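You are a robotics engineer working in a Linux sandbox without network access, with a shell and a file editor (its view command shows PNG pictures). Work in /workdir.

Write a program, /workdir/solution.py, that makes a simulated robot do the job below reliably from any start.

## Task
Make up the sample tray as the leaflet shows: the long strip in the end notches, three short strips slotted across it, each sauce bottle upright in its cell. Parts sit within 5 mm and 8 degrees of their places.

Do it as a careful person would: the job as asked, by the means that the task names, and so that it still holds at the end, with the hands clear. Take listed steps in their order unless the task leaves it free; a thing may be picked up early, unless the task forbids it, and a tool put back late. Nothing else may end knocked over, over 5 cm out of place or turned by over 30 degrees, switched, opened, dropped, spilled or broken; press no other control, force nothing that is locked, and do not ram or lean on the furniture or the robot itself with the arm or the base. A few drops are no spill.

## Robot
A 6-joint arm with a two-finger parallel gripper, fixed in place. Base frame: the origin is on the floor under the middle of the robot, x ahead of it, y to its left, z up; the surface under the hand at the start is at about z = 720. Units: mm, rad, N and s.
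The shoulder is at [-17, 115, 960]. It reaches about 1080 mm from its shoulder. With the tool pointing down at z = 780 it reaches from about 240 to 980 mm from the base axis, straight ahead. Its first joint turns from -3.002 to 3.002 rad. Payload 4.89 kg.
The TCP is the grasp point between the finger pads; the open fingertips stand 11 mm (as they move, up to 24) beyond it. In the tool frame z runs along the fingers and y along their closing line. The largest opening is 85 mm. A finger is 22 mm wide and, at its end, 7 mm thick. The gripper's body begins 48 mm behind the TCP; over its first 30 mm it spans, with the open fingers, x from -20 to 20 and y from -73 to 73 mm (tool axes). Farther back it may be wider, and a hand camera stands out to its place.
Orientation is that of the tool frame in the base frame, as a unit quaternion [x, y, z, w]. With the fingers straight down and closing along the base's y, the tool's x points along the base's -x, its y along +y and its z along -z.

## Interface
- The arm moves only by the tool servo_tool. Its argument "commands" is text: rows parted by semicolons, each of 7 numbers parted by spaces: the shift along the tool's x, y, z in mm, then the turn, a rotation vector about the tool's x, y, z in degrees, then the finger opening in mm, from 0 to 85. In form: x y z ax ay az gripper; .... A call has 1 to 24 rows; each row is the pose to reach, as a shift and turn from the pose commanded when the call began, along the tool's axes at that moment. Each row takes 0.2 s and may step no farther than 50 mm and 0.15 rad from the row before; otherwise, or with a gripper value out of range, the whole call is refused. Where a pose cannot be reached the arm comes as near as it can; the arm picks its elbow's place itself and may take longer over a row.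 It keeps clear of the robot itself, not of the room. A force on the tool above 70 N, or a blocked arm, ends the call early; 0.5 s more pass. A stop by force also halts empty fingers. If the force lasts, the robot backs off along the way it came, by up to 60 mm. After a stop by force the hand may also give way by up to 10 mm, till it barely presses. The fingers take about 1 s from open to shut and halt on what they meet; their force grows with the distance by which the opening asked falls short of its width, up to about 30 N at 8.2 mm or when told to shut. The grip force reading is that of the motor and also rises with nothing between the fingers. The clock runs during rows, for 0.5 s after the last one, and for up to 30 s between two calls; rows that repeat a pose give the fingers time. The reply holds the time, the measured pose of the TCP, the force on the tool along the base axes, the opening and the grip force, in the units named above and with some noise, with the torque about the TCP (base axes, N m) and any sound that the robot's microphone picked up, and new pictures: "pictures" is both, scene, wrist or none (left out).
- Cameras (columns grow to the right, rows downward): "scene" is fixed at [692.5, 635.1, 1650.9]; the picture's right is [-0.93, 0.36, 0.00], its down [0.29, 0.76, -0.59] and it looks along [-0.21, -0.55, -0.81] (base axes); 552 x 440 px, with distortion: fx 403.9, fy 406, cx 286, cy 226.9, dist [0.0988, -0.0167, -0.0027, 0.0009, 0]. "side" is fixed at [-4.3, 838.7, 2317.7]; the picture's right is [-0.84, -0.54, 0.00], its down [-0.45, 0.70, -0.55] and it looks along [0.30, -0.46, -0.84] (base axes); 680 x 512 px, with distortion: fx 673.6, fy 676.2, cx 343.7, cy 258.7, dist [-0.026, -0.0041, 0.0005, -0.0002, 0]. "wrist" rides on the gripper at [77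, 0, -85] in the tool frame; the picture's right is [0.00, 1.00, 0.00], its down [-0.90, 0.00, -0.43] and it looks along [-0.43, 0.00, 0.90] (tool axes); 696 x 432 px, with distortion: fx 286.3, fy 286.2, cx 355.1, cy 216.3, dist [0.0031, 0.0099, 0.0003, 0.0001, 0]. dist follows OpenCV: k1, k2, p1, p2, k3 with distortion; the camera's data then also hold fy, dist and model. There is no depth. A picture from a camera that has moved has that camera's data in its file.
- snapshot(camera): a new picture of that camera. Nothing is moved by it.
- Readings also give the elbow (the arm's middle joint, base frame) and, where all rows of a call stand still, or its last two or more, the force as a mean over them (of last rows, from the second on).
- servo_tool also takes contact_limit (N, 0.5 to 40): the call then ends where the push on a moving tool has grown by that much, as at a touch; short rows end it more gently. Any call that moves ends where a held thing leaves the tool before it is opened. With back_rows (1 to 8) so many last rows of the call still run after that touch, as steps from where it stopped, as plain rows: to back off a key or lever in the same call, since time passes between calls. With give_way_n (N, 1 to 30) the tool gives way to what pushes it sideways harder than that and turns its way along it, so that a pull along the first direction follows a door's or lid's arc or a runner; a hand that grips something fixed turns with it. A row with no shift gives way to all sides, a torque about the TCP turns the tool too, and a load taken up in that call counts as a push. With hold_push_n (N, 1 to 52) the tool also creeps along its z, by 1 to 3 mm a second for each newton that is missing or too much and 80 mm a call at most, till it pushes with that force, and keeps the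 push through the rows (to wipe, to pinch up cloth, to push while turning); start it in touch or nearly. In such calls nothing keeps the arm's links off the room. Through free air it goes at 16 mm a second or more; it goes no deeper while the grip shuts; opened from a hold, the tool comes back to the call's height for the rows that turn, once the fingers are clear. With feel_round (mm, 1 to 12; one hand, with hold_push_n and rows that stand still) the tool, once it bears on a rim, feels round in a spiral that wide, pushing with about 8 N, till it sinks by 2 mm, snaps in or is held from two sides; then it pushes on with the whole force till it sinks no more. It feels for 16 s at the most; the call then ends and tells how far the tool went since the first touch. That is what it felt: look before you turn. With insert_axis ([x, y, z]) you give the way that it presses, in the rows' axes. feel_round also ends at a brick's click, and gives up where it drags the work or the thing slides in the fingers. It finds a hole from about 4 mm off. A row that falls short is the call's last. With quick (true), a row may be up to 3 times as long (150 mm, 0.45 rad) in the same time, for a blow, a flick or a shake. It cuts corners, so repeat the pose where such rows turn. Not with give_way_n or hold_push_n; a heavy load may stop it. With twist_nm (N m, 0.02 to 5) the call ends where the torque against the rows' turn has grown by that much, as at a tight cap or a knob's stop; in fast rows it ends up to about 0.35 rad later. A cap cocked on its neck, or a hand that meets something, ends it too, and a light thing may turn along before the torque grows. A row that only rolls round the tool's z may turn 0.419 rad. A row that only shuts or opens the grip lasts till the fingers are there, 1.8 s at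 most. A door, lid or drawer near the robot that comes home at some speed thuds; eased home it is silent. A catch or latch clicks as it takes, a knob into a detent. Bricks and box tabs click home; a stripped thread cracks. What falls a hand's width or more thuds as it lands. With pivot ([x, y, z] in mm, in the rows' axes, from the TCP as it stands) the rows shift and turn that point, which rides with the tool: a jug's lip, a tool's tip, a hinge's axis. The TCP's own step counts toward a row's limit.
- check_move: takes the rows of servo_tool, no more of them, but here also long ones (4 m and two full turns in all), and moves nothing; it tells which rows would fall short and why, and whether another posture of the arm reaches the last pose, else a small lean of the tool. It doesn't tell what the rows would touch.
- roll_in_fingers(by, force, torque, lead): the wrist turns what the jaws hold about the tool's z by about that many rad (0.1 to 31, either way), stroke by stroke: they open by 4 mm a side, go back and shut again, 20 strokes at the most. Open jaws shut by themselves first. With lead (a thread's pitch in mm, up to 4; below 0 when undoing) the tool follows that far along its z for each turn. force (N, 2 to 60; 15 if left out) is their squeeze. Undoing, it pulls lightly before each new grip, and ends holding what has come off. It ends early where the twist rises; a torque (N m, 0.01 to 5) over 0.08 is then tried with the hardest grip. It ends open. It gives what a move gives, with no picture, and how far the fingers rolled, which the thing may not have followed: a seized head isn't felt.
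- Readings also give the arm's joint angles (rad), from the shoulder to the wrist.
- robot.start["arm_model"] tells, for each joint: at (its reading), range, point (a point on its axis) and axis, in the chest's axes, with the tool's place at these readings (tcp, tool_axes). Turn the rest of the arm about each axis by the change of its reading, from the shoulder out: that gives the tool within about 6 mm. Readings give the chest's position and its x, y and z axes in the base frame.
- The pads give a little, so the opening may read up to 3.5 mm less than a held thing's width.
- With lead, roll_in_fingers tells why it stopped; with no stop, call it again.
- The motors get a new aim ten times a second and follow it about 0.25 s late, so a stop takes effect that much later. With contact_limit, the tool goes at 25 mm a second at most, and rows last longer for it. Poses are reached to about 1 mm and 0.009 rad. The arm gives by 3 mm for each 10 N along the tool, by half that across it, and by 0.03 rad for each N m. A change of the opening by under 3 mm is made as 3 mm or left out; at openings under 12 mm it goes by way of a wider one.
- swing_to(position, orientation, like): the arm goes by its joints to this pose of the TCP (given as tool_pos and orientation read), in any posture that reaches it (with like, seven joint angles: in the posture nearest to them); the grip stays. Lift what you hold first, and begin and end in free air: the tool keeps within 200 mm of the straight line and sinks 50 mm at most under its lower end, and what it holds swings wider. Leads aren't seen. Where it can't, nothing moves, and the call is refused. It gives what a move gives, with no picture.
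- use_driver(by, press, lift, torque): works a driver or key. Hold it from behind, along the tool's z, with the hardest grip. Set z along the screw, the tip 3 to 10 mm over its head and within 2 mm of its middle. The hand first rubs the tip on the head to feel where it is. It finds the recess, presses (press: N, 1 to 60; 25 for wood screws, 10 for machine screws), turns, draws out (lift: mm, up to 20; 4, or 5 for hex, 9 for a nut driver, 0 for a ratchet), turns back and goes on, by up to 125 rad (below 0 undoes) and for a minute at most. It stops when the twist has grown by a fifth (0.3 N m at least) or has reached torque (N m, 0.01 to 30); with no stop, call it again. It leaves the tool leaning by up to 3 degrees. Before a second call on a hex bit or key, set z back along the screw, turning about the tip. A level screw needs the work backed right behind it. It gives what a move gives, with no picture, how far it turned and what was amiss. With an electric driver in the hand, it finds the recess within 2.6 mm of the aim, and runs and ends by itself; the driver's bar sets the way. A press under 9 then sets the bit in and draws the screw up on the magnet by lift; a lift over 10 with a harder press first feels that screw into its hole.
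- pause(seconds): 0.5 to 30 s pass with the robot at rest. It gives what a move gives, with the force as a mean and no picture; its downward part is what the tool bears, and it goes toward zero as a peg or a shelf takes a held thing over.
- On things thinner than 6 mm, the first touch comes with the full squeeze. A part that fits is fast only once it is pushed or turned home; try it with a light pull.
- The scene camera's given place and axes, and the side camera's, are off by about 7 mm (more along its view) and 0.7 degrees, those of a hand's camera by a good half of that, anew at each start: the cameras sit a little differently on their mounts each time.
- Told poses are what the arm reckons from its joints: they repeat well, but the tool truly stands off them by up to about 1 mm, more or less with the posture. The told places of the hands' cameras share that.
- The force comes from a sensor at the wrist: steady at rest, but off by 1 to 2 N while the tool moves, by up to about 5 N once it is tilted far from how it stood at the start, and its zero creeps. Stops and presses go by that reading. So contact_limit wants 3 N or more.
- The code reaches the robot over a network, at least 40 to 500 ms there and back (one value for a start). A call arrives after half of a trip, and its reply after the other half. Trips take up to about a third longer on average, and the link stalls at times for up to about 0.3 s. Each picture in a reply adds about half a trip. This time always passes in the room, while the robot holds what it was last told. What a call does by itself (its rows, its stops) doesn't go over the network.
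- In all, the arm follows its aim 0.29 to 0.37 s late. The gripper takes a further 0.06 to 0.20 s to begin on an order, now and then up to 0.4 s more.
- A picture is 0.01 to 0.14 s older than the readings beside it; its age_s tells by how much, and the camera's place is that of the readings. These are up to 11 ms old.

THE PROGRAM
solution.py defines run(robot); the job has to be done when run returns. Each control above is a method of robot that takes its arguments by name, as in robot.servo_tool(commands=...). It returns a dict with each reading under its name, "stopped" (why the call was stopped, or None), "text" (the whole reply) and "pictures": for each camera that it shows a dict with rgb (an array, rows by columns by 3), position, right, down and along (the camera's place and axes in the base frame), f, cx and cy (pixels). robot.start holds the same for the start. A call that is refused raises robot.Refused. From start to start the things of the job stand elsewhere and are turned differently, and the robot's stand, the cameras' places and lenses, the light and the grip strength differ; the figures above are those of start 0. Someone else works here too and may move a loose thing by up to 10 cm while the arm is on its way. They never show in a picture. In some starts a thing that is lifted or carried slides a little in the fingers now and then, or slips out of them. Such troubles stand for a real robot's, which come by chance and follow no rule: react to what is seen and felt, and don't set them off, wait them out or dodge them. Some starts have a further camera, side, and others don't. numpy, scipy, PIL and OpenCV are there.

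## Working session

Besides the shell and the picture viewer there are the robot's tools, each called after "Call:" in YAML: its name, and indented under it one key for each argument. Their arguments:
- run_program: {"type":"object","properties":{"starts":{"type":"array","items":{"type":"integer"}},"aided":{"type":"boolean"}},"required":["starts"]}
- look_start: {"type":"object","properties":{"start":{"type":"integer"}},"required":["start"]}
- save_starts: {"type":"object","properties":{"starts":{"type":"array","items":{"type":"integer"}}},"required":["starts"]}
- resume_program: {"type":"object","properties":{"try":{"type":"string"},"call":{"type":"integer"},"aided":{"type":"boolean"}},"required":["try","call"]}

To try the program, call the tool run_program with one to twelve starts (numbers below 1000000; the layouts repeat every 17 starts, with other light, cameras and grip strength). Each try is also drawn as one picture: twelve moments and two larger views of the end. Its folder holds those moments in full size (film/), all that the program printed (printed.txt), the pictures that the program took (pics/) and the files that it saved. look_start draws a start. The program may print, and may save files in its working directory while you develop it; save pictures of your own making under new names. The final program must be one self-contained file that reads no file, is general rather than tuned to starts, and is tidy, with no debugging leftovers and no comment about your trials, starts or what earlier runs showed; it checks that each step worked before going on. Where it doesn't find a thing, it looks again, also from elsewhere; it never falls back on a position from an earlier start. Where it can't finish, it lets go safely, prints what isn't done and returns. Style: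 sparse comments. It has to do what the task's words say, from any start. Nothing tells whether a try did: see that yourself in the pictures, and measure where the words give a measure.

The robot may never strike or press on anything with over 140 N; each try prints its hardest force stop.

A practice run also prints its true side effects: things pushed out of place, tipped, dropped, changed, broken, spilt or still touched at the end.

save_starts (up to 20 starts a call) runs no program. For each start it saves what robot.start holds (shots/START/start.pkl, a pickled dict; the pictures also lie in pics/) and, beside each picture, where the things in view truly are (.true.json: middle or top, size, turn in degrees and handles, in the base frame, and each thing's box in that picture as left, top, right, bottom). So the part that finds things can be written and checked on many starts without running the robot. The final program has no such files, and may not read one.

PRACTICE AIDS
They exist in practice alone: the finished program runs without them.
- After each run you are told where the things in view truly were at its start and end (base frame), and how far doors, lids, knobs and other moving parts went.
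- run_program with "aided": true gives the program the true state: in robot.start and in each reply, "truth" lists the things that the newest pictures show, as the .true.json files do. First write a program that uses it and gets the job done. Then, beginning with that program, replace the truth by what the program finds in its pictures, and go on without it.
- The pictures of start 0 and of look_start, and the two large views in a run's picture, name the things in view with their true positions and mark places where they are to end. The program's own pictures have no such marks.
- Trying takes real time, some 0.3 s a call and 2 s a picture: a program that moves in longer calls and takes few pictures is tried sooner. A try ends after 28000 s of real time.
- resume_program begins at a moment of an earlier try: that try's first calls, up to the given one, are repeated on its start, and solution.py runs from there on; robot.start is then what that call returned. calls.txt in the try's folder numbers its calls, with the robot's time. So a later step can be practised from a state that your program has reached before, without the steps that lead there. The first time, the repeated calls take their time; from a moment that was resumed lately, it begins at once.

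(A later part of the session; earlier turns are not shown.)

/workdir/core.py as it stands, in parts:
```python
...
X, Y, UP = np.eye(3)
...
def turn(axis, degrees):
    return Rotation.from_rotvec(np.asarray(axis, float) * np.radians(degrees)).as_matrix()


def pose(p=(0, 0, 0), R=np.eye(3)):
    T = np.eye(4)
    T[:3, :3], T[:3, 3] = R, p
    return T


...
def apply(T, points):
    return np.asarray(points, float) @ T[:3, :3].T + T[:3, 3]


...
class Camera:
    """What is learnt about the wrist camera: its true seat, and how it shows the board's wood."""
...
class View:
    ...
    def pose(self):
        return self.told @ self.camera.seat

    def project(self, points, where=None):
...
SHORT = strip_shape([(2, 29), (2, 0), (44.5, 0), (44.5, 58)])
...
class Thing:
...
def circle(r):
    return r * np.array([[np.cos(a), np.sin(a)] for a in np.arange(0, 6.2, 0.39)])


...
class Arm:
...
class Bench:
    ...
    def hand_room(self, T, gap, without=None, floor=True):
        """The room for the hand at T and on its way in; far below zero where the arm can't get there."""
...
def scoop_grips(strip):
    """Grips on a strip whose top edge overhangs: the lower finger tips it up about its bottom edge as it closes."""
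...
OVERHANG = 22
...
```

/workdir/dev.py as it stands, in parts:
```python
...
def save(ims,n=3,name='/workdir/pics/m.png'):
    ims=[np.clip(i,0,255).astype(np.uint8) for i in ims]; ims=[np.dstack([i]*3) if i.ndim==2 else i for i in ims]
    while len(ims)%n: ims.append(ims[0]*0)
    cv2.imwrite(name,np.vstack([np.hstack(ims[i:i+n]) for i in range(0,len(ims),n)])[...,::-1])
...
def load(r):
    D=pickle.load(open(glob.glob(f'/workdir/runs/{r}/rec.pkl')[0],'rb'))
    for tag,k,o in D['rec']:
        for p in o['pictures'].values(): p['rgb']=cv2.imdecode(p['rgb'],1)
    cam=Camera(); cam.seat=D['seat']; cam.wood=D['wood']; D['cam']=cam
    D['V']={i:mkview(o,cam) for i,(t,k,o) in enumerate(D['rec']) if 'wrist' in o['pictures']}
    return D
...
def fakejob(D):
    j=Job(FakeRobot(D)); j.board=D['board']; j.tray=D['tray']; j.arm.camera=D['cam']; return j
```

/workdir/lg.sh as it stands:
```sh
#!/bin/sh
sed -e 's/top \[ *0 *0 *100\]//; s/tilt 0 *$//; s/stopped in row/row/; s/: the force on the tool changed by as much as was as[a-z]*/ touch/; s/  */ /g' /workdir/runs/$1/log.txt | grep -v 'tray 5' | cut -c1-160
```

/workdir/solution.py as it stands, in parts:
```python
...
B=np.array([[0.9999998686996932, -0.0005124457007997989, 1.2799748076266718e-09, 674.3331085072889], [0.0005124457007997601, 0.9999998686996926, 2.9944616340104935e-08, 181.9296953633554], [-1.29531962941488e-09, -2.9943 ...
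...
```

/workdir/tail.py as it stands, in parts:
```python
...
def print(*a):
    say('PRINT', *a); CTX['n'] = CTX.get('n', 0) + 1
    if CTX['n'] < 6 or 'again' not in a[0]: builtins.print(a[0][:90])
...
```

```bash
cd /workdir; cat src/e_job.py
```

```text
# ---------------------------------------------------------------- the work place

EYE, SIGHT = np.array([77, 0, -84]), unit(np.array([-0.27, 0, 1]))
BOARD_AREA, WORK_AREA = ((-150, 150), (-420, 420)), ((-190, 180), (-600, 600))
TABLE = Prism(rectangle(800, 1220), -50, 0, None, (), 400)
BALL = Prism(rectangle(50, 50), 0, 48, None, (), 30)
IN_RAIL = pose((0, 0, 31), ON_EDGE)
ANY_WAY = (20, 20, 10, 15, 15, 15)
SEAT = TRAY_FLOOR + STRIP_HIGH / 2
STAGES = [[Thing(LONG, pose((0, 0, SEAT), turn(UP, 90) @ ON_EDGE))],
          [Thing(SHORT, pose((0, k * PITCH, SEAT), ON_EDGE)) for k in (-1, 0, 1)],
          *([Thing(BOTTLES[colour], pose((x * PITCH, (1.5 - k) * PITCH, TRAY_FLOOR))) for k, colour in enumerate(row)]
            for x, row in zip((0.5, -0.5), ROWS))]
PLACES = sum(STAGES, [])


class Bench:
    """Looks at the work place and keeps track of what is where."""

    def __init__(self, arm):
        self.arm = arm
        self.board = self.tray = None
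        self.loose, self.rails, self.others, self.filled = [], [], [], []
        self.surveys = 0
        self.fell_at = None

    def level(self, height):
        return self.board[2, 3] + height

    @property
    def headroom(self):
        return self.level(TRAY_FLOOR + BOTTLE_HIGH + 20)

    def over_tray(self, point, margin=0):
        return (abs(apply(inverse(self.tray), point)[:2]) < np.array(TRAY_SIZE) / 2 + margin).all()

    def ground(self, point):
        """The height of what a thing would stand on at that point."""
        if self.over_tray(point):
            return self.level(TRAY_FLOOR)
        on_board = (abs(apply(inverse(self.board), point)[:2]) < np.array(BOARD_SIZE) / 2 + 3).all()
        return self.level(0 if on_board else -BOARD_THICK)

    def grounded(self, T, height=0):
        return shifted(T, (self.ground(T[:3, 3]) + height - T[2, 3]) * UP)

    def stances(self, T):
        """The pose on the ground there; near an edge, on the ground of either side."""
        return [shifted(T, (z - T[2, 3]) * UP) for z in {self.ground(T[:3, 3] + [*step, 0]) for step in circle(12)}]

    def in_tray(self, without=None):
        return [place.moved(self.tray) for place in self.filled if place is not without]

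    def around(self, point, without=None):
        """The known things that may hide something at that point."""
        things = [t for t in self.loose + self.others if t is not without] + self.in_tray(without) + [Thing(TRAY, self.tray)]
        return [t for t in things if t.distance(point) < 150]

    def wall_room(self, T):
        """The room that wrist and hand leave to the table's end, where a wall with a ledge may stand."""
        hand = hand_spheres(60)
        spheres = np.vstack([np.c_[self.arm.posture(T)[0], [72] * 3], np.c_[apply(T, hand[:, :3]), hand[:, 3]]])
        return 592 + (apply(inverse(self.board), spheres[:, :3])[:, 1] - spheres[:, 3]).min()

    def room(self, spheres, without=None, floor=True):
        """The least distance from the spheres to anything known."""
        things = [t for t in self.loose + self.rails + self.others if t is not without] + self.in_tray(without)
        things.append(Thing(TRAY, self.tray))
        if floor:
            things += [Thing(BOARD, self.board), Thing(TABLE, self.board @ pose((228, 0, -BOARD_THICK)))]
        x, y, z = apply(inverse(self.board), spheres[:, :3]).T
        gaps = [t.distance(spheres[:, :3]) for t in things] + [610 + y, 175 + 0.5 * z - x]
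        return (np.min(gaps, 0) - spheres[:, 3]).min()

    def hand_room(self, T, gap, without=None, floor=True):
        """The room for the hand at T and on its way in; far below zero where the arm can't get there."""
        before = T @ pose((0, 0, -60))
        if not all(self.arm.reaches(P) and self.wall_room(P) > 4 for P in (T, before)):
            return -100
        swept = np.vstack([hand_spheres(gap) - [0, 0, back, 0] for back in (0, 25, 60)])
        swept[:, :3] = apply(T, swept[:, :3])
        return self.room(swept, without, floor)

    def free_spots(self, near):
        """Places on the board, the nearest first."""
        spots = apply(self.board, corners(range(-100, 101, 25), range(-350, 351, 35), [0]))
        return sorted(spots, key=lambda p: np.linalg.norm((p - near)[:2]))

    def look(self, at, distance, yaw=0, tilt=0, roll=0):
        """A picture of the point from that far off, with the hand turned as given against the board."""
        arm = self.arm
        R = self.board[:3, :3] @ turn(UP, yaw) @ turn(Y, tilt) @ turn(X, roll) @ DOWN
        for _ in range(20):
            goal = pose(at - R @ (SIGHT * distance + EYE), R)
            goal[2, 3] = max(goal[2, 3], self.headroom + arm.depth(goal))
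            if self.wall_room(goal) < 15:
                R = turn(self.board[:3, 0], -4) @ R
            elif abs(arm.posture(goal)[1]) > 160:
                R = turn(UP, -15 * np.sign(yaw)) @ R
            elif not arm.reaches(goal):
                outward = unit((at - arm.shoulder) * [1, 1, 0])
                R = turn(np.cross(outward, UP), 4 if np.linalg.norm(at - arm.shoulder) > 550 else -4) @ R
            else:
                return arm.travel(goal, self.headroom, None if arm.held else 85, look=True)
        raise Setback("there is no place to look from")

    def overview(self):
        """Pictures along the board, each time from slightly different places."""
        x, y = ((0, 0), (35, 40), (-30, -35))[self.surveys % 3]
        self.surveys += 1
        stations = np.array([370, 235, 40, -160, -340]) + y
        if apply(inverse(self.board), self.arm.aim[:3, 3])[1] < 0:
            stations = stations[::-1]
        return [self.look(apply(self.board, (x, s, 40)), 400) for s in stations]

    def tray_views(self, turns, distance=240):
        yaw = heading((inverse(self.board) @ self.tray)[:3, 0])
        return [self.look(apply(self.tray, TRAY_HIGH * UP), distance, yaw + a, tilt, roll) for a, tilt, roll in turns]

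    def find_board(self):
        views = [View(picture, Camera()) for name, picture in self.arm.robot.start["pictures"].items() if name != "wrist"]
        views.append(self.arm.view())
        top = pose((0, 0, 720 + BOARD_THICK))
        for bearing in (0, 40, -40, None):
            found = search(views, "wood", top, ((-500, 1400), (-1300, 1300)), [(0, BOARD.polygon)], range(-90, 90, 3), cell=10, rim=20)
            if found and found[0][1] > 0.35:
                break
            if bearing is None:
                raise Setback("the board is not to be seen")
            views.append(self.arm.travel(pose(R=turn(UP, bearing)) @ pose((560, 80, 1120), DOWN), 1030, look=True))
        self.board = found[0][0]
        if self.board[:2, 0] @ self.board[:2, 3] < 0:
            self.board = self.board @ pose(R=turn(UP, 180))

    def get_bearings(self):
        """Finds the board and the tray, learns the wrist camera on them, and finds the parts."""
        if self.board is None:
            self.find_board()
        views = self.overview()
        spots = apply(self.board, corners(range(-130, 131, 10), range(-400, 401, 10), [0]))
        tones = np.vstack([v.sample(v.tones, v.project(spots))[v.sample(v.clear, v.project(spots)) > 0.9] for v in views])
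        self.arm.camera.wood = np.median(tones[tones[:, 0] > np.median(tones[:, 0])], 0)
        self.board, _ = fit(views, BOARD, self.board, (30, 30, 0, 0, 0, 5), (25, 10, 5, 3))
        self.find_tray(views, least=0.15)
        near = self.tray_views(((90, 0, 0), (90, -22, 0), (0, -22, 0), (-90, -22, 0), (-90, 0, 0), (0, 0, 0)), 230)
        tray, support = fit(near + views, TRAY, self.tray, (30, 30, 0, 0, 0, 10), (10, 6, 3, 2, 1.5), calibrate=True)
        if support < 0.7:
            self.arm.camera.seat = np.eye(4)
            raise Setback("the pictures of the tray do not agree")
        self.board, _ = fit(views, BOARD, tray @ inverse(self.tray) @ self.board, (30, 30, 0, 0, 0, 5), (12, 6, 3, 2))
        self.tray = tray
        self.find_parts(views)

    def fit_tray(self, views, T, reaches):
        among = [place.moved(T) for place in self.filled] + [t for t in self.loose if t.distance(T[:3, 3]) < 200]
        return fit(views, TRAY, T, (30, 30, 0, 0, 0, 10), reaches, among)

    def find_tray(self, views, least=0.45):
        slices = [(TRAY_HIGH, TRAY.polygon), (TRAY_HIGH / 2, TRAY.polygon)]
        found = [T for T, _ in search(views, "tray", self.board, ((-130, 130), (-380, 380)), slices, range(-90, 90, 5), count=4)]
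        found += [] if self.tray is None else [self.tray]
        tray, support = max((self.fit_tray(views, T, (10, 5, 3, 2)) for T in found), key=lambda f: f[1], default=(None, 0))
        if support < least:
            raise Setback("the tray is not to be seen")
        self.tray = tray

    def follow_tray(self, views):
        """Brings the tray's pose up to date, looking farther afield if it has been moved."""
        tray, support = self.fit_tray(views, self.tray, (4, 2, 1.5))
        if support < 0.6 or apart(tray, self.tray) > 3:
            self.find_tray(self.overview())
            tray, support = self.fit_tray(self.tray_views(((0, -15, 15), (0, 0, -15))), self.tray, (4, 2, 1.5))
            if support < 0.5:
                raise Setback("the tray is not to be seen")
        self.tray = tray

    def open_places(self):
        """The empty places of the first stage that is not finished."""
        return next(filter(None, ([place for place in stage if place not in self.filled] for stage in STAGES)), [])

    def missing(self, shape):
        return sum(t.shape is shape for t in PLACES) - sum(t.shape is shape for t in self.filled + self.loose)

    def is_new(self, thing):
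        return not any(thing.overlaps(t) for t in self.in_tray() + self.loose)

    def adopt(self, things, least):
        for thing in sorted(things, key=lambda t: -t.support - 0.15 * (t.shape is LONG)):
            if thing.support > least and self.missing(thing.shape) > 0 and self.is_new(thing):
                self.loose.append(thing)

    def blobs(self, views, colour, heights, count):
        """Patches of that colour that no known part accounts for."""
        found = [(T @ pose(z * UP), score) for z in heights for T, score in search(views, colour, self.board, WORK_AREA, [(z, circle(19))], count=12)]
        return [T for T, score in sorted(found, key=lambda f: -f[1])
                if score > 0.25 and all(t.distance(T[:3, 3]) > 12 for t in self.in_tray() + self.loose)][:count]

    def find_parts(self, views, found=()):
        self.loose, found = [], list(found)
        for colour, shape in BOTTLES.items():
            if self.missing(shape):
                for T, _ in search(views, colour, self.board, WORK_AREA, [(58, circle(18)), (88, circle(10))], count=6):
                    found += [Thing(shape, *fit(views, shape, P, (20, 20, 0, 0, 0, 0))) for P in self.stances(T)]
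                for T, _ in search(views, colour, self.board, WORK_AREA, [(14, Bottle.SIDE)], range(0, 360, 10), count=3):
                    T = self.grounded(T, BODY_R) @ pose((-BOTTLE_HIGH / 2, 0, 0), ON_SIDE)
                    found.append(Thing(shape, *fit(views, shape, T, (20, 20, 2, 1, 1, 15))))
        for shape in filter(self.missing, (LONG, SHORT)):
            top_edge = [(59, rectangle(shape.length, 4))]
            for T, _ in search(views, "cut", self.board, BOARD_AREA, top_edge, count=8, cell=2, rim=8, spacing=(60, 20)):
                found.append(Thing(shape, *fit(views, shape, T @ IN_RAIL, (20, 20, 0, 0, 0, 3))))
        self.adopt(found, 0.4)
        for shape in filter(self.missing, BOTTLES.values()):
            guesses = [T for blob in self.blobs(views, shape.stuff, (20, 50, 80, 110), 4) for T in tumbled(views, shape, blob[:3, 3])]
            self.adopt([Thing(shape, *fit(views, shape, T, ANY_WAY, (12, 8, 4, 2), self.around(T[:3, 3]), pose(apply(T, 50 * UP))))
                        for T in guesses], 0.45)
        self.others = [Thing(BALL, T @ pose(-25 * UP)) for T in self.blobs(views, "red", (25,), 2)]
        if not self.rails:
            self.rails = [Thing(Prism(rectangle(t.shape.length - 20, 22), 0, 14, None, (), 10), t.pose @ inverse(IN_RAIL))
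                          for t in self.loose if not t.is_bottle]

    def all_round(self, point):
        return [self.look(point, 240, 0, tilt, roll) for tilt, roll in ((-25, -22), (-25, 22), (12, 22), (12, -22))]

    def cover(self, views, without=None):
        things = [t for t in self.loose + self.rails if t is not without] + self.in_tray() + [Thing(TRAY, self.tray)]
        for view in views:
            view.cover(np.vstack([t.skin() for t in things]))

    def rests(self, strip, slack):
        """Whether a strip could lie so: on something, and not in it."""
        return self.is_new(strip) and abs(self.room(np.pad(strip.skin(), ((0, 0), (0, 1))))) < slack

    def strips_in(self, views, shape, planes, area):
        """Fallen strips that the pictures may show near these planes, the likeliest first."""
        self.cover(views)
        guesses = [T for T in search_planes(views, shape, planes, area) if self.rests(Thing(shape, T), 15)][:30]
        strips = [Thing(shape, *climb(views, shape, T, (3, 3, 5, 8, 8, 4), 8)) for T in guesses]
        return sorted((t for t in strips if t.support > 0.08 and self.rests(t, 7)), key=lambda t: -t.support)

    def candidates(self, views, shape):
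        """Yields what may be a fallen strip: first those that lie level, then those that lean."""
        level = [self.board @ pose(z * UP) for z in (-10, 2, 15, 30, 45, 60)]
        leans = [turn(UP, yaw) @ turn(X, tilt) for tilt, step in ((0, 360), (30, 45), (60, 30), (88, 30)) for yaw in range(0, 360, step)]
        spots = [] if self.fell_at is None else [self.fell_at]
        for spot in spots + [self.tray[:3, 3]] + [rail.pose[:3, 3] for rail in self.rails[self.surveys % 2::2]]:
            centre = self.grounded(pose(spot, self.board[:3, :3]), 35)
            near = self.all_round(centre[:3, 3])
            views = views + near
            yield from self.strips_in(views, shape, level, ((-160, 180), (-560, 560)))[:4]
            planes = [centre @ pose(R[:, 2] * depth, R) for R in leans for depth in range(-105, 106, 15) if abs(R[2, 2] * depth) < 65]
            yield from self.strips_in(near, shape, planes, ((-110, 110), (-110, 110)))[:2]

    def find_fallen(self, views, shape):
        seen = []
        for strip in self.candidates(views, shape):
            if all(strip.support > 1.2 * t.support or np.linalg.norm(strip.middle - t.middle) > 25 for t in seen):
                self.examine(strip)
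                seen.append(strip)
                if strip.support > 0.24:
                    break
        self.adopt(sorted(seen, key=lambda t: t.support)[-1:], 0.16)

    def examine(self, strip):
        """Looks at a fallen strip from all round and corrects its pose."""
        views = self.all_round(strip.middle)
        self.cover(views, strip)
        tries = [climb(views, strip.shape, strip.pose @ pose(R=turn(UP, yaw)), (3, 3, 4, 6, 6, 3)) for yaw in (0, 180)]
        strip.pose, strip.support = max(tries, key=lambda t: t[1])
        if self.lies_flat(strip):
            flat = pose(strip.middle, swing(strip.pose[:3, 2], np.sign(strip.pose[2, 2]) * UP) @ strip.pose[:3, :3])
            strip.pose, _ = climb(views, strip.shape, self.grounded(flat, STRIP_THICK / 2), (1, 1, 0, 0, 0, 1))

    def lies_flat(self, strip):
        return abs(strip.pose[2, 2]) > 0.995 and abs(strip.middle[2] - self.ground(strip.middle)) < 5

    def survey(self):
        """Finds everything anew, whatever may have happened to it."""
        views = self.overview()
        self.find_tray(views)
        near = self.tray_views(((0, -20, 20), (0, 5, -20)))
        self.follow_tray(near)
        self.loose = []
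        self.filled = [place for place in self.filled if not place.is_bottle or self.measure(place, near).support > 0.3]
        self.find_parts(views, [seen for seen in (self.measure(place, near) for place in self.open_places()) if seen.support > 0.6])
        for shape in filter(self.missing, {place.shape for place in self.open_places() if not place.is_bottle}):
            self.find_fallen(views, shape)

    def measure(self, place, views):
        """The part that is to be in that place, as the pictures show it."""
        meant = place.moved(self.tray)
        freedom, reaches = ((5, 5, 0, 0, 0, 0), (6, 3, 2, 1.5)) if place.is_bottle else ((1, 1, 1, 1, 1, 1), (3, 2, 1.5))
        return Thing(place.shape, *fit(views, place.shape, meant.pose, freedom, reaches, self.around(meant.middle, place)))

    def in_rail(self, strip):
        return strip.upright and abs(strip.middle[2] - self.level(IN_RAIL[2, 3])) < 4

    def inspect(self, thing):
        """Looks at a loose part from near by and corrects its pose."""
        if thing.is_bottle and thing.upright:
            views, freedom = [self.look(thing.middle, 205)], (20, 20, 0, 0, 0, 0)
        elif thing.is_bottle:
            views, freedom = [self.look(thing.middle, 260, 0, tilt, roll) for tilt, roll in ((-15, -20), (10, 10))], ANY_WAY
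        elif self.in_rail(thing):
            yaw = (heading((inverse(self.board) @ thing.pose)[:3, 0]) + 90) % 180 - 90
            views, freedom = [self.look(thing.middle, 220, yaw, roll=roll) for roll in (-14, 14)], (20, 20, 0, 0, 0, 5)
        else:
            views = None
            self.examine(thing)
        if views:
            among = self.around(thing.middle, thing)
            thing.pose, thing.support = fit(views, thing.shape, thing.pose, freedom, among=among, about=pose(thing.middle))
        if thing.support < (0.45 if views else 0.15):
            raise Setback(f"the {thing.name} is not where it was")
```

```bash
cd /workdir; cat src/f_work.py; cat dev.py; cat lg2.sh; cat calls.py
```

```text
# ---------------------------------------------------------------- the job

class Grip:
    """A way to take a part: the tool's pose in the part's frame, the opening to come with, and the width held.

    shift is how the closing fingers move the part.
    """

    def __init__(self, T, opening, width, shift=np.eye(4)):
        self.pose, self.opening, self.width, self.shift = shift @ T, opening, width, shift
        self.by_edges = width == STRIP_HIGH


def top_grips(thing):
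    """Grips from above on a part that stands."""
    if thing.is_bottle:
        return [Grip(pose((0, 0, 109), turn(UP, yaw) @ DOWN), 48, 2 * CAP_R) for yaw in range(0, 360, 15)]
    # A short strip is held beside its slot, so that the fingers pass the long strip.
    hold = pose((20 * (thing.shape is SHORT), 26, 0), ON_EDGE.T @ DOWN)
    return [Grip(pose(R=turn(Y, yaw)) @ hold, 20, STRIP_THICK) for yaw in (0, 180)]


def side_grips(bottle, holds, leans):
    """Grips on a bottle that has fallen. A lean below zero comes from the nozzle's side."""
    overhead = [UP] if abs(bottle.top[2]) < 0.9 else [turn(UP, yaw) @ X for yaw in range(0, 360, 45)]
    for side, (along, opening, width), lean in product(unit(np.cross(bottle.top, overhead)), holds, leans):
        z = turn(side, lean) @ np.cross(bottle.top, side)
        for x in np.outer([1, -1] if abs(lean) < 40 else [np.sign(lean)], np.cross(side, z)):
            tool = pose(apply(bottle.pose, along * UP) - 5.5 * z, np.c_[x, np.cross(z, x), z])
            yield Grip(inverse(bottle.pose) @ tool, opening, width)


def face_grips(strip, sides=(0,), skews=(0,)):
    """Grips on a fallen strip's faces, over its top edge (side 0), an end (90, 270) or its bottom edge (180)."""
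    for side, skew, flip, overlap in product(sides, skews, (0, 180), (16, 24)):
        out, shifts = (strip.shape.length / 2, (0, -15, 15)) if side % 180 else (STRIP_HIGH / 2, (-20, 20, -30, 30))
        for shift in shifts:
            edge = pose(R=turn(UP, side)) @ pose((shift, out, 0), turn(UP, skew))
            yield Grip(edge @ pose((0, tip_length(0) - overlap, 0), turn(Y, flip) @ ON_EDGE.T @ DOWN), 16, STRIP_THICK)


def scoop_grips(strip):
    """Grips on a strip whose top edge overhangs: the lower finger tips it up about its bottom edge as it closes."""
    hinge = pose((0, -STRIP_HIGH / 2, 0))
    for tilt, shift, flip in product((0, 7, 14), (-20, 20), (0, 180)):
        tipped = hinge @ pose(R=turn(X, tilt * np.sign(strip.pose[2, 2]))) @ inverse(hinge)
        hold = pose((shift, STRIP_HIGH / 2 + tip_length(0) - 16, 0), turn(Y, flip) @ ON_EDGE.T @ DOWN)
        yield Grip(hold, 8 + 1.85 * tilt, STRIP_THICK, tipped)


def over(strip, x, y, yaw, opening):
    """The tool's pose in a lying strip's frame, with the fingertips on it."""
    return pose(R=turn(Y, 180 * (strip.pose[2, 2] < 0))) @ pose((x, y, tip_length(opening)), turn(UP, yaw) @ DOWN)


def edge_grips(strip):
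    """Light grips across a strip that lies, by its long edges."""
    return [Grip(over(strip, x, 0, yaw, 68), 68, STRIP_HIGH) for x in (0, -15, 15, -28, 28) for yaw in (0, 180)]


BODY_HOLD, CAP_HOLD = (46, 57, 2 * BODY_R), (97, 34, 2 * CAP_R)
OVERHANG = 22
NUDGES = [(0, 0), (0, 1), (0, -1), (1, 0), (-1, 0), (1.4, 1.4), (-1.4, -1.4), (1.4, -1.4), (-1.4, 1.4), (0, 2.2), (0, -2.2), (2.6, 0), (-2.6, 0)]


class Job(Bench):
    def __init__(self, robot):
        super().__init__(Arm(robot))
        self.taken_at = None
        self.tried, self.redone = [], []

    def merit(self, T, opening, without=None, enough=6, floor=True):
        """Ranks tool poses: first by room, then by how little the hand has to turn."""
        turned = Rotation.from_matrix(T[:3, :3].T @ self.board[:3, :3] @ DOWN).magnitude()
        return min(self.hand_room(T, opening, without, floor), enough) - 0.3 * turned

    def ranked(self, thing, grips, least):
        """The grips that there is room for: the best first, and those already tried last."""
        rated = []
        for k, grip in enumerate(grips):
            T = thing.pose @ grip.pose
            merit = self.merit(T, grip.opening, thing, floor=not grip.by_edges)
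            tries = sum(apart(T, P) < 10 and abs(T - P)[:3, :3].max() < 0.12 for P in self.tried)
            if merit > least:
                rated.append((3 * tries - merit + 1e-3 * k, grip))
        return [grip for _, grip in sorted(rated, key=lambda r: r[0])]

    def take(self, thing, grip):
        arm, tool = self.arm, thing.pose @ grip.pose
        self.tried.append(tool)
        arm.travel(tool @ pose((0, 0, -50)), self.headroom, grip.opening)
        if arm.move(tool @ pose((0, 0, 4 * grip.by_edges)), step=4, touch=5):
            if (inverse(tool) @ arm.tool)[2, 3] < -3:
                raise Setback(f"the fingers met something short of the {thing.name}")
            arm.move(arm.aim @ pose((0, 0, -1.5)))
        # Card buckles when it is squeezed edge to edge, so that grip only just closes on it.
        arm.move(opening=STRIP_HIGH - 2 if grip.by_edges else 0)
        if not max(grip.width - 5, 1.2) < arm.gap < grip.width + 3:
            raise Setback(f"the fingers missed the {thing.name}")
        self.loose.remove(thing)
        self.taken_at = arm.aim, grip.opening
        arm.held = Thing(thing.shape, inverse(arm.aim) @ thing.pose @ grip.shift)
        arm.held.pose[1, 3] = 0
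        arm.shift(30 * UP, step=8)
        self.check_hold()

    def check_hold(self):
        if not self.arm.holds():
            raise Setback(f"the {self.arm.held.name} slipped out")

    def release(self, opening, look=False):
        arm = self.arm
        arm.held = None
        arm.move(opening=opening)
        arm.move(arm.aim @ pose((0, 0, -60)), step=12, look=look)

    def set_down(self, tool, opening):
        """Lowers the held part till it rests, and lets go."""
        arm = self.arm
        arm.travel(shifted(tool, 35 * UP), self.headroom)
        self.check_hold()
        if arm.move(shifted(tool, -6 * UP), step=3, touch=4):
            arm.shift(UP)
        thing = arm.held.moved(tool)
        self.release(opening)
        self.loose.append(thing)
        return thing

    def clear_hand(self):
        """Puts back what is still held, and draws the hand away."""
        arm = self.arm
        if arm.holds():
            return self.set_down(*self.taken_at)
        if arm.held:
            arm.held, self.fell_at = None, arm.tool[:3, 3]
        if self.board is not None and arm.tool[2, 3] < self.headroom:
            with suppress(Setback):
                self.release(min(arm.gap + 10, 85))

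    def seat_pose(self, place):
        """Where the tool has to be for the held part to sit in its place."""
        arm, target = self.arm, self.tray @ place.pose
        turns = [turn(UP, yaw) for yaw in range(0, 360, 15)] if place.is_bottle else [np.eye(3), turn(Y, 180)]
        poses = [target @ pose(R=R) @ inverse(arm.held.pose) for R in turns]
        return max(poses, key=lambda T: self.merit(T, arm.gap + 8, enough=3))

    def insert(self, place):
        """Carries the held part over its place and feels it in. Returns how far above its seat the hand stopped."""
        arm = self.arm
        rise, slack, nudge = (150, 24, 2) if place.is_bottle else (70, 15, 1.1)
        view = arm.travel(shifted(self.seat_pose(place), rise * UP), self.headroom, look=True)
        self.check_hold()
        self.follow_tray([view])
        seat = self.seat_pose(place)
        if apart(arm.aim, shifted(seat, rise * UP)) > 5:
            arm.travel(shifted(seat, rise * UP), self.headroom)
        lift = rise
        for x, y in NUDGES:
            aim = shifted(seat, nudge * (seat[:3, :2] @ [x, y]) * [1, 1, 0])
            arm.move(shifted(aim, lift * UP))
            self.check_hold()
            touched = arm.move(shifted(aim, -4 * UP), step=4, touch=4.5)
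            short = arm.tool[2, 3] - seat[2, 3]
            if short < slack:
                if place.is_bottle:
                    # Going back to the cell's middle also straightens a short strip that stood askew.
                    arm.move(shifted(seat, (arm.aim[2, 3] - seat[2, 3] + 1.5 * touched) * UP), step=4)
                self.release(33 if place.is_bottle else 14, look=True)
                return short
            lift = short + 4
            arm.shift(4 * UP)
        raise Setback(f"the {place.name} does not go in")

    def press_home(self, place):
        """Pushes a strip down with the shut fingertips on both sides of its middle; true if it is down."""
        arm, strip, proud = self.arm, place.moved(self.tray), []
        yaw = (heading((inverse(self.board) @ strip.pose)[:3, 2]) + 90) % 180 - 90
        for side in (1, -1):
            spot = apply(strip.pose, (side * (70 if strip.shape is LONG else 22), STRIP_HIGH / 2, 0))
            tool = pose(spot + tip_length(0) * UP, self.board[:3, :3] @ turn(UP, yaw) @ DOWN)
            arm.travel(shifted(tool, 25 * UP), tool[2, 3], 0)
            arm.move(shifted(tool, -8 * UP), step=3, touch=12)
            proud.append(arm.tool[2, 3] - tool[2, 3])
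        arm.shift(30 * UP)
        return np.abs(proud).max() < 3

    def confirm(self, place):
        """Checks that pictures show the part in its place; where the first leaves doubt, it looks from both sides."""
        views = [self.arm.view()] if place.is_bottle else self.tray_views([(0, -20, 20)])
        self.follow_tray(views)
        seen = self.measure(place, views)
        if seen.support < 0.55 or self.offset(place, seen) > 3:
            self.judge(place, self.tray_views(((0, -25, -20), (0, 5, 20))), 0.4)

    def judge(self, place, views, least):
        """Takes a place as empty again if its part is not seen there, or if its bottle has to be set once more."""
        seen = self.measure(place, views)
        if seen.support < least:
            self.filled.remove(place)
            raise Setback(f"the {place.name} is not in its place")
        if place.is_bottle and self.offset(place, seen) > 3.3 and self.redone.count(place) < 3:
            self.redone.append(place)
            self.filled.remove(place)
            self.loose.append(seen)

    def offset(self, place, seen):
        return np.linalg.norm(seen.middle - place.moved(self.tray).middle)

    def shift_to(self, thing, grip, poses, spots, margin=22, then=None):
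        """Moves the part to the first spot and pose that leave room, also for the next grip; false if there is none."""
        for spot, T in product(spots, poses):
            there = Thing(thing.shape, shifted(T, spot))
            tool = there.pose @ grip.pose
            if (self.room(there.spheres(), thing, floor=False) > margin and self.hand_room(tool, grip.opening, thing, floor=False) > 5
                    and (then is None or then(there))):
                self.take(thing, grip)
                self.set_down(tool, grip.opening)
                return True
        return False

    def stand_up(self, bottle):
        """Stands a fallen bottle up, or else lays it in the open, where that can be done."""
        def righting_grips(thing):
            return self.ranked(thing, [*side_grips(thing, [BODY_HOLD], [-45]), *side_grips(thing, [CAP_HOLD], [-90, -65])], 0.5)

        spots = self.free_spots(apply(self.board, (-50, -230, 0)))
        yaws = [self.board[:3, :3] @ turn(UP, yaw) for yaw in (-90, 90, 180, 0, -45, 45)]
        for grip in righting_grips(bottle)[:3]:
            if self.shift_to(bottle, grip, [pose(R=R @ swing(bottle.top, UP) @ bottle.pose[:3, :3]) for R in yaws], spots):
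                return
        leans = (20, 30, 10, 0, -20, 45)
        grips = (self.ranked(bottle, side_grips(bottle, [BODY_HOLD], leans), 0)
                 or self.ranked(bottle, side_grips(bottle, [CAP_HOLD, BODY_HOLD], leans), -7))
        for grip in grips[:3]:
            back = -unit(grip.pose[:3, 2] * [1, 1, 0])
            laid = pose((-BOTTLE_HIGH / 2, 0, BODY_R), np.array([UP, np.cross(back, UP), back]))
            if self.shift_to(bottle, grip, [pose(R=R) @ laid for R in yaws], spots, then=righting_grips):
                return
        raise Setback(f"there is no room to take the {bottle.name}")

    def slide(self, strip):
        """Draws a strip that lies flat to where there is room beside it, under the fingertips; false if it can't."""
        arm = self.arm
        room = min(self.room(strip.spheres(), strip, floor=False), 3) - 1.5
        for distance, bearing in product((30, 60, 100), range(0, 360, 30)):
            way = turn(UP, bearing) @ self.board[:3, 0] * distance
            path = [strip.moved(pose(way * share)) for share in (0.2, 0.4, 0.7, 1)]
            if (self.lies_flat(path[-1]) and self.room(path[-1].spheres(), strip, floor=False) > 12
                    and all(self.room(there.spheres(), strip, floor=False) > room for there in path)):
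                for x, y, yaw in product((0, -20, 20), (0, -14, 14), (90, -90, 0, 180)):
                    hold = over(strip, x, y, yaw, 16)
                    if all(self.hand_room(there.pose @ hold, 16, strip, floor=False) > 3 for there in (strip, *path)):
                        arm.travel(shifted(strip.pose @ hold, 25 * UP), self.headroom, 16)
                        arm.move(shifted(strip.pose @ hold, -4 * UP), step=3, touch=5)
                        arm.shift(-1.2 * UP)
                        arm.shift(way, step=6)
                        arm.shift(30 * UP, step=12)
                        strip.pose, self.fell_at = path[-1].pose, path[-1].middle
                        return True
        return False

    def lay_out(self, strip):
        """Lays a fallen strip with its top edge over the board's near edge, or else at least flat in the open."""
        ys = sorted(range(-330, 361, 30), key=lambda y: abs(y - 270))
        edge = apply(self.board, [(STRIP_HIGH / 2 - OVERHANG - BOARD_SIZE[0] / 2, y, STRIP_THICK / 2) for y in ys])
        flat = pose(R=self.board[:3, :3] @ turn(UP, 90) @ turn(Y, 180 * (strip.pose[2, 2] < 0)))
        for least in (0, -5):
            for grip in self.ranked(strip, edge_grips(strip), least):
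                if self.shift_to(strip, grip, [flat], edge, 6, lambda there: self.ranked(there, scoop_grips(there), 0)):
                    return
            if self.lies_flat(strip) and self.slide(strip):
                return
            for grip in self.ranked(strip, face_grips(strip, (0, 90, 180, 270), (0, -30, 30)), least)[:3]:
                leaning = [pose(R=self.board[:3, :3] @ turn(UP, yaw) @ turn(X, 45) @ DOWN @ grip.pose[:3, :3].T) for yaw in (0, 180, 90, -90)]
                poses = [shifted(T, -apply(T, strip.shape.points)[:, 2].min() * UP) for T in leaning]
                if self.shift_to(strip, grip, poses, self.free_spots(apply(self.board, (-80, 150, 0)))):
                    self.fell_at = self.loose[-1].middle
                    return self.survey()
        raise Setback(f"there is no room to take the {strip.name}")

    def ready_grips(self, thing):
        """Grips with which the part can go straight into the tray."""
        if thing.upright:
            return self.ranked(thing, top_grips(thing), -3)
        if thing.is_bottle:
            return []
        return self.ranked(thing, scoop_grips(thing), -1) if self.lies_flat(thing) else self.ranked(thing, face_grips(thing), 0.5)

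    def advance(self, places):
        """Does the next thing that is needed to fill one of these places."""
        def rank(pair):
            place, thing = pair
            stray = self.over_tray(thing.middle, 20) or not (thing.is_bottle or self.in_rail(thing))
            return self.offset(place, thing) > 12, not stray, not thing.upright, places.index(place), apart(thing.pose, self.tray)

        pairs = [(place, thing) for place in places for thing in self.loose if thing.shape is place.shape]
        if not pairs:
            raise Setback(f"no {places[0].name} is to be seen")
        place, thing = min(pairs, key=rank)
        if thing.upright and self.offset(place, thing) < 3:
            self.loose.remove(thing)
            short = np.inf
        else:
            self.inspect(thing)
            grips = self.ready_grips(thing)
            if not grips:
                return self.stand_up(thing) if thing.is_bottle else self.lay_out(thing)
            self.take(thing, grips[0])
            short = self.insert(place)
        if not (place.is_bottle or short < 2 or self.press_home(place)):
            raise Setback(f"the {place.name} does not go down")
        self.filled.append(place)
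        self.confirm(place)

    def review(self):
        views = self.tray_views(((0, -20, 22), (0, -20, -22), (0, 12, -22), (0, 12, 22)), 280)
        self.follow_tray(views)
        for place in PLACES[4:]:
            self.judge(place, views, 0.25)

    def work(self):
        """Goes on till the tray is made up, or till many steps in a row have brought it no further."""
        next_look, most, idle = self.get_bearings, 0, 0
        while idle < 20:
            try:
                if next_look:
                    self.clear_hand()
                    next_look()
                    next_look = None
                if self.open_places():
                    self.advance(self.open_places())
                if not self.open_places():
                    self.review()
                    if not self.open_places():
                        return
            except (Setback, self.arm.robot.Refused) as setback:
                print(f"Trying again: {setback}")
                next_look = next_look or self.survey
            most, idle = (len(self.filled), 0) if len(self.filled) > most else (most, idle + 1)
        with suppress(Setback, self.arm.robot.Refused):
            self.clear_hand()
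            self.arm.shift(max(self.arm.robot.start["tool_pos"][2] - self.arm.aim[2, 3], 0) * UP)


def run(robot):
    job = Job(robot)
    job.work()
    missing = [place.name for place in PLACES if place not in job.filled]
    print("Not in the tray: " + ", ".join(missing) if missing else "The tray is made up.")
import glob,pickle,sys,numpy as np,cv2
np.set_printoptions(suppress=True,precision=2,linewidth=170)
SRC=''.join(open(f).read() for f in sorted(glob.glob('/workdir/src/*.py')))
exec(compile(SRC,'core.py','exec')); open('/workdir/core.py','w').write(SRC)
def rec(r): return pickle.load(open(glob.glob(f'/workdir/runs/{r}/rec.pkl')[0],'rb'))
def toolpose(o): return pose(o['tool_pos'],Rotation.from_quat(o['orientation']).as_matrix())
def mkview(o,cam): return View(o['pictures']['wrist'],cam,toolpose(o),o['finger_gap'])
def save(ims,n=3,name='/workdir/pics/m.png'):
    ims=[np.clip(i,0,255).astype(np.uint8) for i in ims]; ims=[np.dstack([i]*3) if i.ndim==2 else i for i in ims]
    while len(ims)%n: ims.append(ims[0]*0)
    cv2.imwrite(name,np.vstack([np.hstack(ims[i:i+n]) for i in range(0,len(ims),n)])[...,::-1])
def trueboard(R):
    L=[t for t in R[0][1]['truth'] if 'long' in t['name']][0]; B=turn(UP,L['yaw']); o=np.array(L['centre'])+B@[35,-235,0]; o[2]=732
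    return pose(o-B@[25,0,0],B)
RUNS=['007_start34','007_start43','008_start41','008_start46','008_start48','008_start49']
def load(r):
    D=pickle.load(open(glob.glob(f'/workdir/runs/{r}/rec.pkl')[0],'rb'))
    for tag,k,o in D['rec']:
        for p in o['pictures'].values(): p['rgb']=cv2.imdecode(p['rgb'],1)
    cam=Camera(); cam.seat=D['seat']; cam.wood=D['wood']; D['cam']=cam
    D['V']={i:mkview(o,cam) for i,(t,k,o) in enumerate(D['rec']) if 'wrist' in o['pictures']}
    return D
def draw(v,shape,T,reach=2,im=None,among=()):
    im=v.rgb.copy() if im is None else im
    p,n,o,px,s=edges(v,shape,T,reach,among)
    if len(p):
        for q,k,oo,pp in zip(v.project(p),s,o,px):
            cv2.circle(im,tuple(np.round(q).astype(int).tolist()),1,(0,255,255) if k>.5 and abs(oo)<pp+.4 else (255,0,255),-1)
    return im
class FakeRobot:
    class Refused(Exception): pass
    def __init__(s,D): s.start=D['rec'][0][2]
def fakejob(D):
    j=Job(FakeRobot(D)); j.board=D['board']; j.tray=D['tray']; j.arm.camera=D['cam']; return j
#!/bin/sh
/workdir/lg.sh $1 | grep -v 'measured\| tray [0-9]\|confirm\|part .* bottle\| others \|part short.* 31\. ' | sed -e 's/ strip//g; s/Trying again: //' | cut -c1-150
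from dev import *
D=pickle.load(open(f'runs/{sys.argv[1]}/rec.pkl','rb')); R=D['rec']; B=inverse(D['board'])
for i in range(int(sys.argv[2]),int(sys.argv[3])):
    tag,k,o=R[i]; T=toolpose(o)
    print(i,tag[-14:],apply(B,T[:3,3]).round(1),'z',(B[:3,:3]@T[:3,2]).round(2),'x',(B[:3,:3]@T[:3,0]).round(1),'g',o['finger_gap'],o['grip_force'],o['force'],o['torque'],(o['stopped'] or '')[8:40])
```

```bash
cd /workdir; cat t20.py; ls runs | tr '\n' ' '; ls shots | tr '\n' ' '; cat t13.py | head -40
```

```text
from dev import *
D=load('013_start33'); j=fakejob(D); R=D['rec']
for i in (54,68,73,74): print(j.arm.reaches(toolpose(R[i][2])),end=' ')
print()
for s in range(17):
    S=pickle.load(open(f'shots/{s}/start.pkl','rb'))
    import json
    tr=[t for f in glob.glob(f'shots/{s}/pics/*.true.json') for t in (lambda d: d if isinstance(d,list) else d.get('things',[]))(json.load(open(f)))]
    L=[t for t in tr if 'long' in t['name']][0]; B=turn(UP,L['yaw']); o=np.array(L['centre'])+B@[35,-235,0]; o[2]=732
    j.board=pose(o-B@[25,0,0],B); j.tray=j.board@pose((25,0,0))
    class F: start=S
    j.arm=Arm(F)
    out=[]
    for y in range(-300,361,60):
        T=j.board@pose((29-OVERHANG-150,y,1.5),turn(UP,90)); t=Thing(SHORT,T)
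        gs=list(scoop_grips(t)); m=[j.hand_room(T@g.pose,g.opening,t) for g in gs]
        out.append(''.join('.' if max(m[k*4:k*4+4])<-1 else str(k) for k in range(3)))
    print(s,j.board[:2,3].round(),L['yaw'],j.arm.shoulder.round(),' '.join(out))
print([round(x,1) for x in m])
002_start1 003_start2 004_start2 005_start1 005_start2 005_start3 005_start4 005_start5 005_start8 006_start18 006_start19 006_start20 006_start21 006_start22 006_start25 006_start27 006_start28 006_start33 006_start35 007_start34 007_start39 007_start43 008_start41 008_start46 008_start48 008_start49 009_start1 009_start2 010_start1 010_start2 011_start17 011_start24 011_start29 012_start19 012_start21 012_start3 012_start4 012_start5 012_start8 013_start17 013_start18 013_start20 013_start21 013_start31 013_start33 013_start41 013_start48 014_start17 014_start19 014_start29 014_start3 014_start31 014_start4 014_start5 014_start8 015_start4 016_start4 0 1 10 11 12 13 14 15 16 2 3 4 5 6 7 8 9 from dev import *
import time
def cases():
    for r in ('012_start3','012_start4','012_start5','012_start19','012_start8'):
        D=load(r); S=pickle.load(open(f'runs/{r}/state.pkl','rb'))
        for k,s in S.items():
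            j=fakejob(D); j.filled=[PLACES[i] for i in s['filled']]
            sh={t.name:t.shape for t in PLACES}; j.loose=[Thing(sh[n],T) for n,T in s['loose']]
            j.rails=[Thing(Prism(p,0,14,None,(),10),T) for p,T in s['rails']]
            G=lambda tag:[v for i,v in D['V'].items() if D['rec'][i][0]==tag]
            tr=[t for t in [o for tag,_,o in D['rec'] if tag=='near%d'%k][0]['truth'] if 'div' in t['name']]
            yield r,k,j,G('ov%d'%k),G('near%d'%k),tr,s['new'][0]
def show(j,T,tr):
    t=min(tr,key=lambda t:np.linalg.norm(T[:3,3]-t['centre'])); e=T[:3,3]-t['centre']
    return 'X' if np.linalg.norm(e)>12 else '%s/%d-%d'%(e.round().astype(int),angle(T[:3,1],UP),t['tilt'])
if __name__=='__main__':
  for r,k,j,ov,near,tr,new in cases():
    shape=LONG if 'long' in new['name'] else SHORT; t0=time.time()
    c=search_planes(ov,shape,[j.board@pose(z*UP) for z in (-10,2,15,30,45,60)],((-220,220),(-600,600)),6)
    t1=time.time(); print(r,k,apply(inverse(j.board),new['centre']).round(),new['tilt'],'%.1fs'%(t1-t0),end=' ')
    for T,sc in c:
        T,s=fit(ov,shape,T,(10,10,10,10,10,10),(6,4,2,1.5),j.around(T[:3,3])); print('| %.2f %.2f'%(sc,s),show(j,T,tr),end='')
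    print()
```

View /workdir/start0/pics/000_side.png

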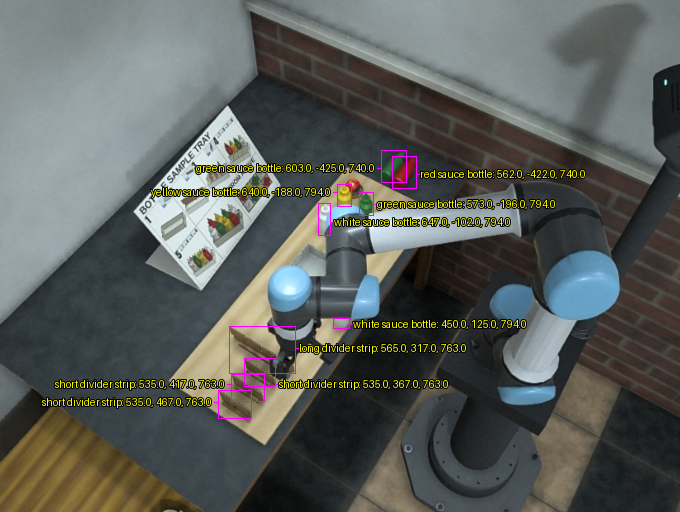

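```bash
cd /workdir; cat > t22.py <<'E'
from dev import *
import json
D=load('013_start33'); j=fakejob(D); R=D['rec']
for s in range(17):
    S=pickle.load(open(f'shots/{s}/start.pkl','rb'))
    tr=[t for f in glob.glob(f'shots/{s}/pics/*.true.json') for t in (lambda d: d if isinstance(d,list) else d.get('things',[]))(json.load(open(f)))]
    L=[t for t in tr if 'long' in t['name']][0]; B=turn(UP,L['yaw']); o=np.array(L['centre'])+B@[35,-235,0]; o[2]=732
    j.board=pose(o-B@[25,0,0],B); j.tray=j.board@pose((25,0,0))
    class F: start=S
    j.arm=Arm(F)
    out=[]
    for y in (-480,475,500,525,550):
        T=j.board@pose((29-OVERHANG-175,y,1.5-12),turn(UP,90)); t=Thing(SHORT,T)
        gs=list(scoop_grips(t)); m=[j.hand_room(T@g.pose,g.opening,t,floor=False) for g in gs]
        out.append(''.join('.' if max(m[k*4:k*4+4])<-1 else str(k) for k in range(3)))
    print(s,j.board[:2,3].round(),L['yaw'],j.arm.shoulder.round(),' '.join(out))
# table edge in scene pictures
ims=[]
for s in (0,3,7,12,15,16):
    S=pickle.load(open(f'shots/{s}/start.pkl','rb'))
    tr=[t for f in glob.glob(f'shots/{s}/pics/*.true.json') for t in (lambda d: d if isinstance(d,list) else d.get('things',[]))(json.load(open(f)))]
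    L=[t for t in tr if 'long' in t['name']][0]; B=turn(UP,L['yaw']); o=np.array(L['centre'])+B@[35,-235,0]; o[2]=732
    bd=pose(o-B@[25,0,0],B)
    v=View(S['pictures']['scene'],Camera()); im=v.rgb.copy()
    for P in ([[-175,y,-12] for y in range(-610,611,20)]+[[x,610,-12] for x in range(-175,600,20)]+[[-150,y,0] for y in range(-420,421,20)]):
        q=v.project(apply(bd,[P]))[0]; cv2.circle(im,tuple(int(x) for x in q.round()),1,(255,0,255),-1)
    ims.append(cv2.resize(im,(600,480)))
save(ims)
E
python t22.py
```

```text
0 [575.  82.] 0.0 [ 60.  -0. 960.] ... ... ... ... ...
1 [625. 182.] 0.0 [ 60.   0. 960.] ... ... ... ... ...
2 [675.  82.] 0.0 [ 60.  -0. 960.] ... 012 012 012 .12
3 [625. 132.] 0.0 [ 60.   0. 960.] ... ..2 ..2 ... ...
4 [675. 182.] 0.0 [ 60.  -0. 960.] ... ..2 ..2 ..2 ..2
5 [775. 182.] 0.0 [ 60.  -0. 960.] ... 012 012 012 .12
6 [725. 132.] 0.0 [ 60.   0. 960.] ... 012 012 012 012
7 [775. 182.] 0.0 [ 60.   0. 960.] ... 012 012 012 .12
8 [725. 132.] 0.0 [ 60.   0. 960.] ... 012 012 012 012
9 [625. 132.] 0.0 [ 60.   0. 960.] ... ..2 ..2 ... ...
10 [725. 132.] 0.0 [ 60.  -0. 960.] ... 012 012 012 012
11 [625. 182.] 0.0 [ 60.   0. 960.] ... ... ... ... ...
12 [278. 606.] 45.0 [ 60.   0. 960.] ... ... ... ... ...
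13 [675. 182.] 0.0 [ 60.  -0. 960.] ... ..2 ..2 ..2 ..2
14 [675. 182.] 0.0 [ 60.   0. 960.] ... ..2 ..2 ..2 ..2
15 [ 606. -348.] -45.0 [ 60.   0. 960.] ... 012 012 .12 .12
16 [725. 132.] 0.0 [ 60.   0. 960.] ... 012 012 012 012
```

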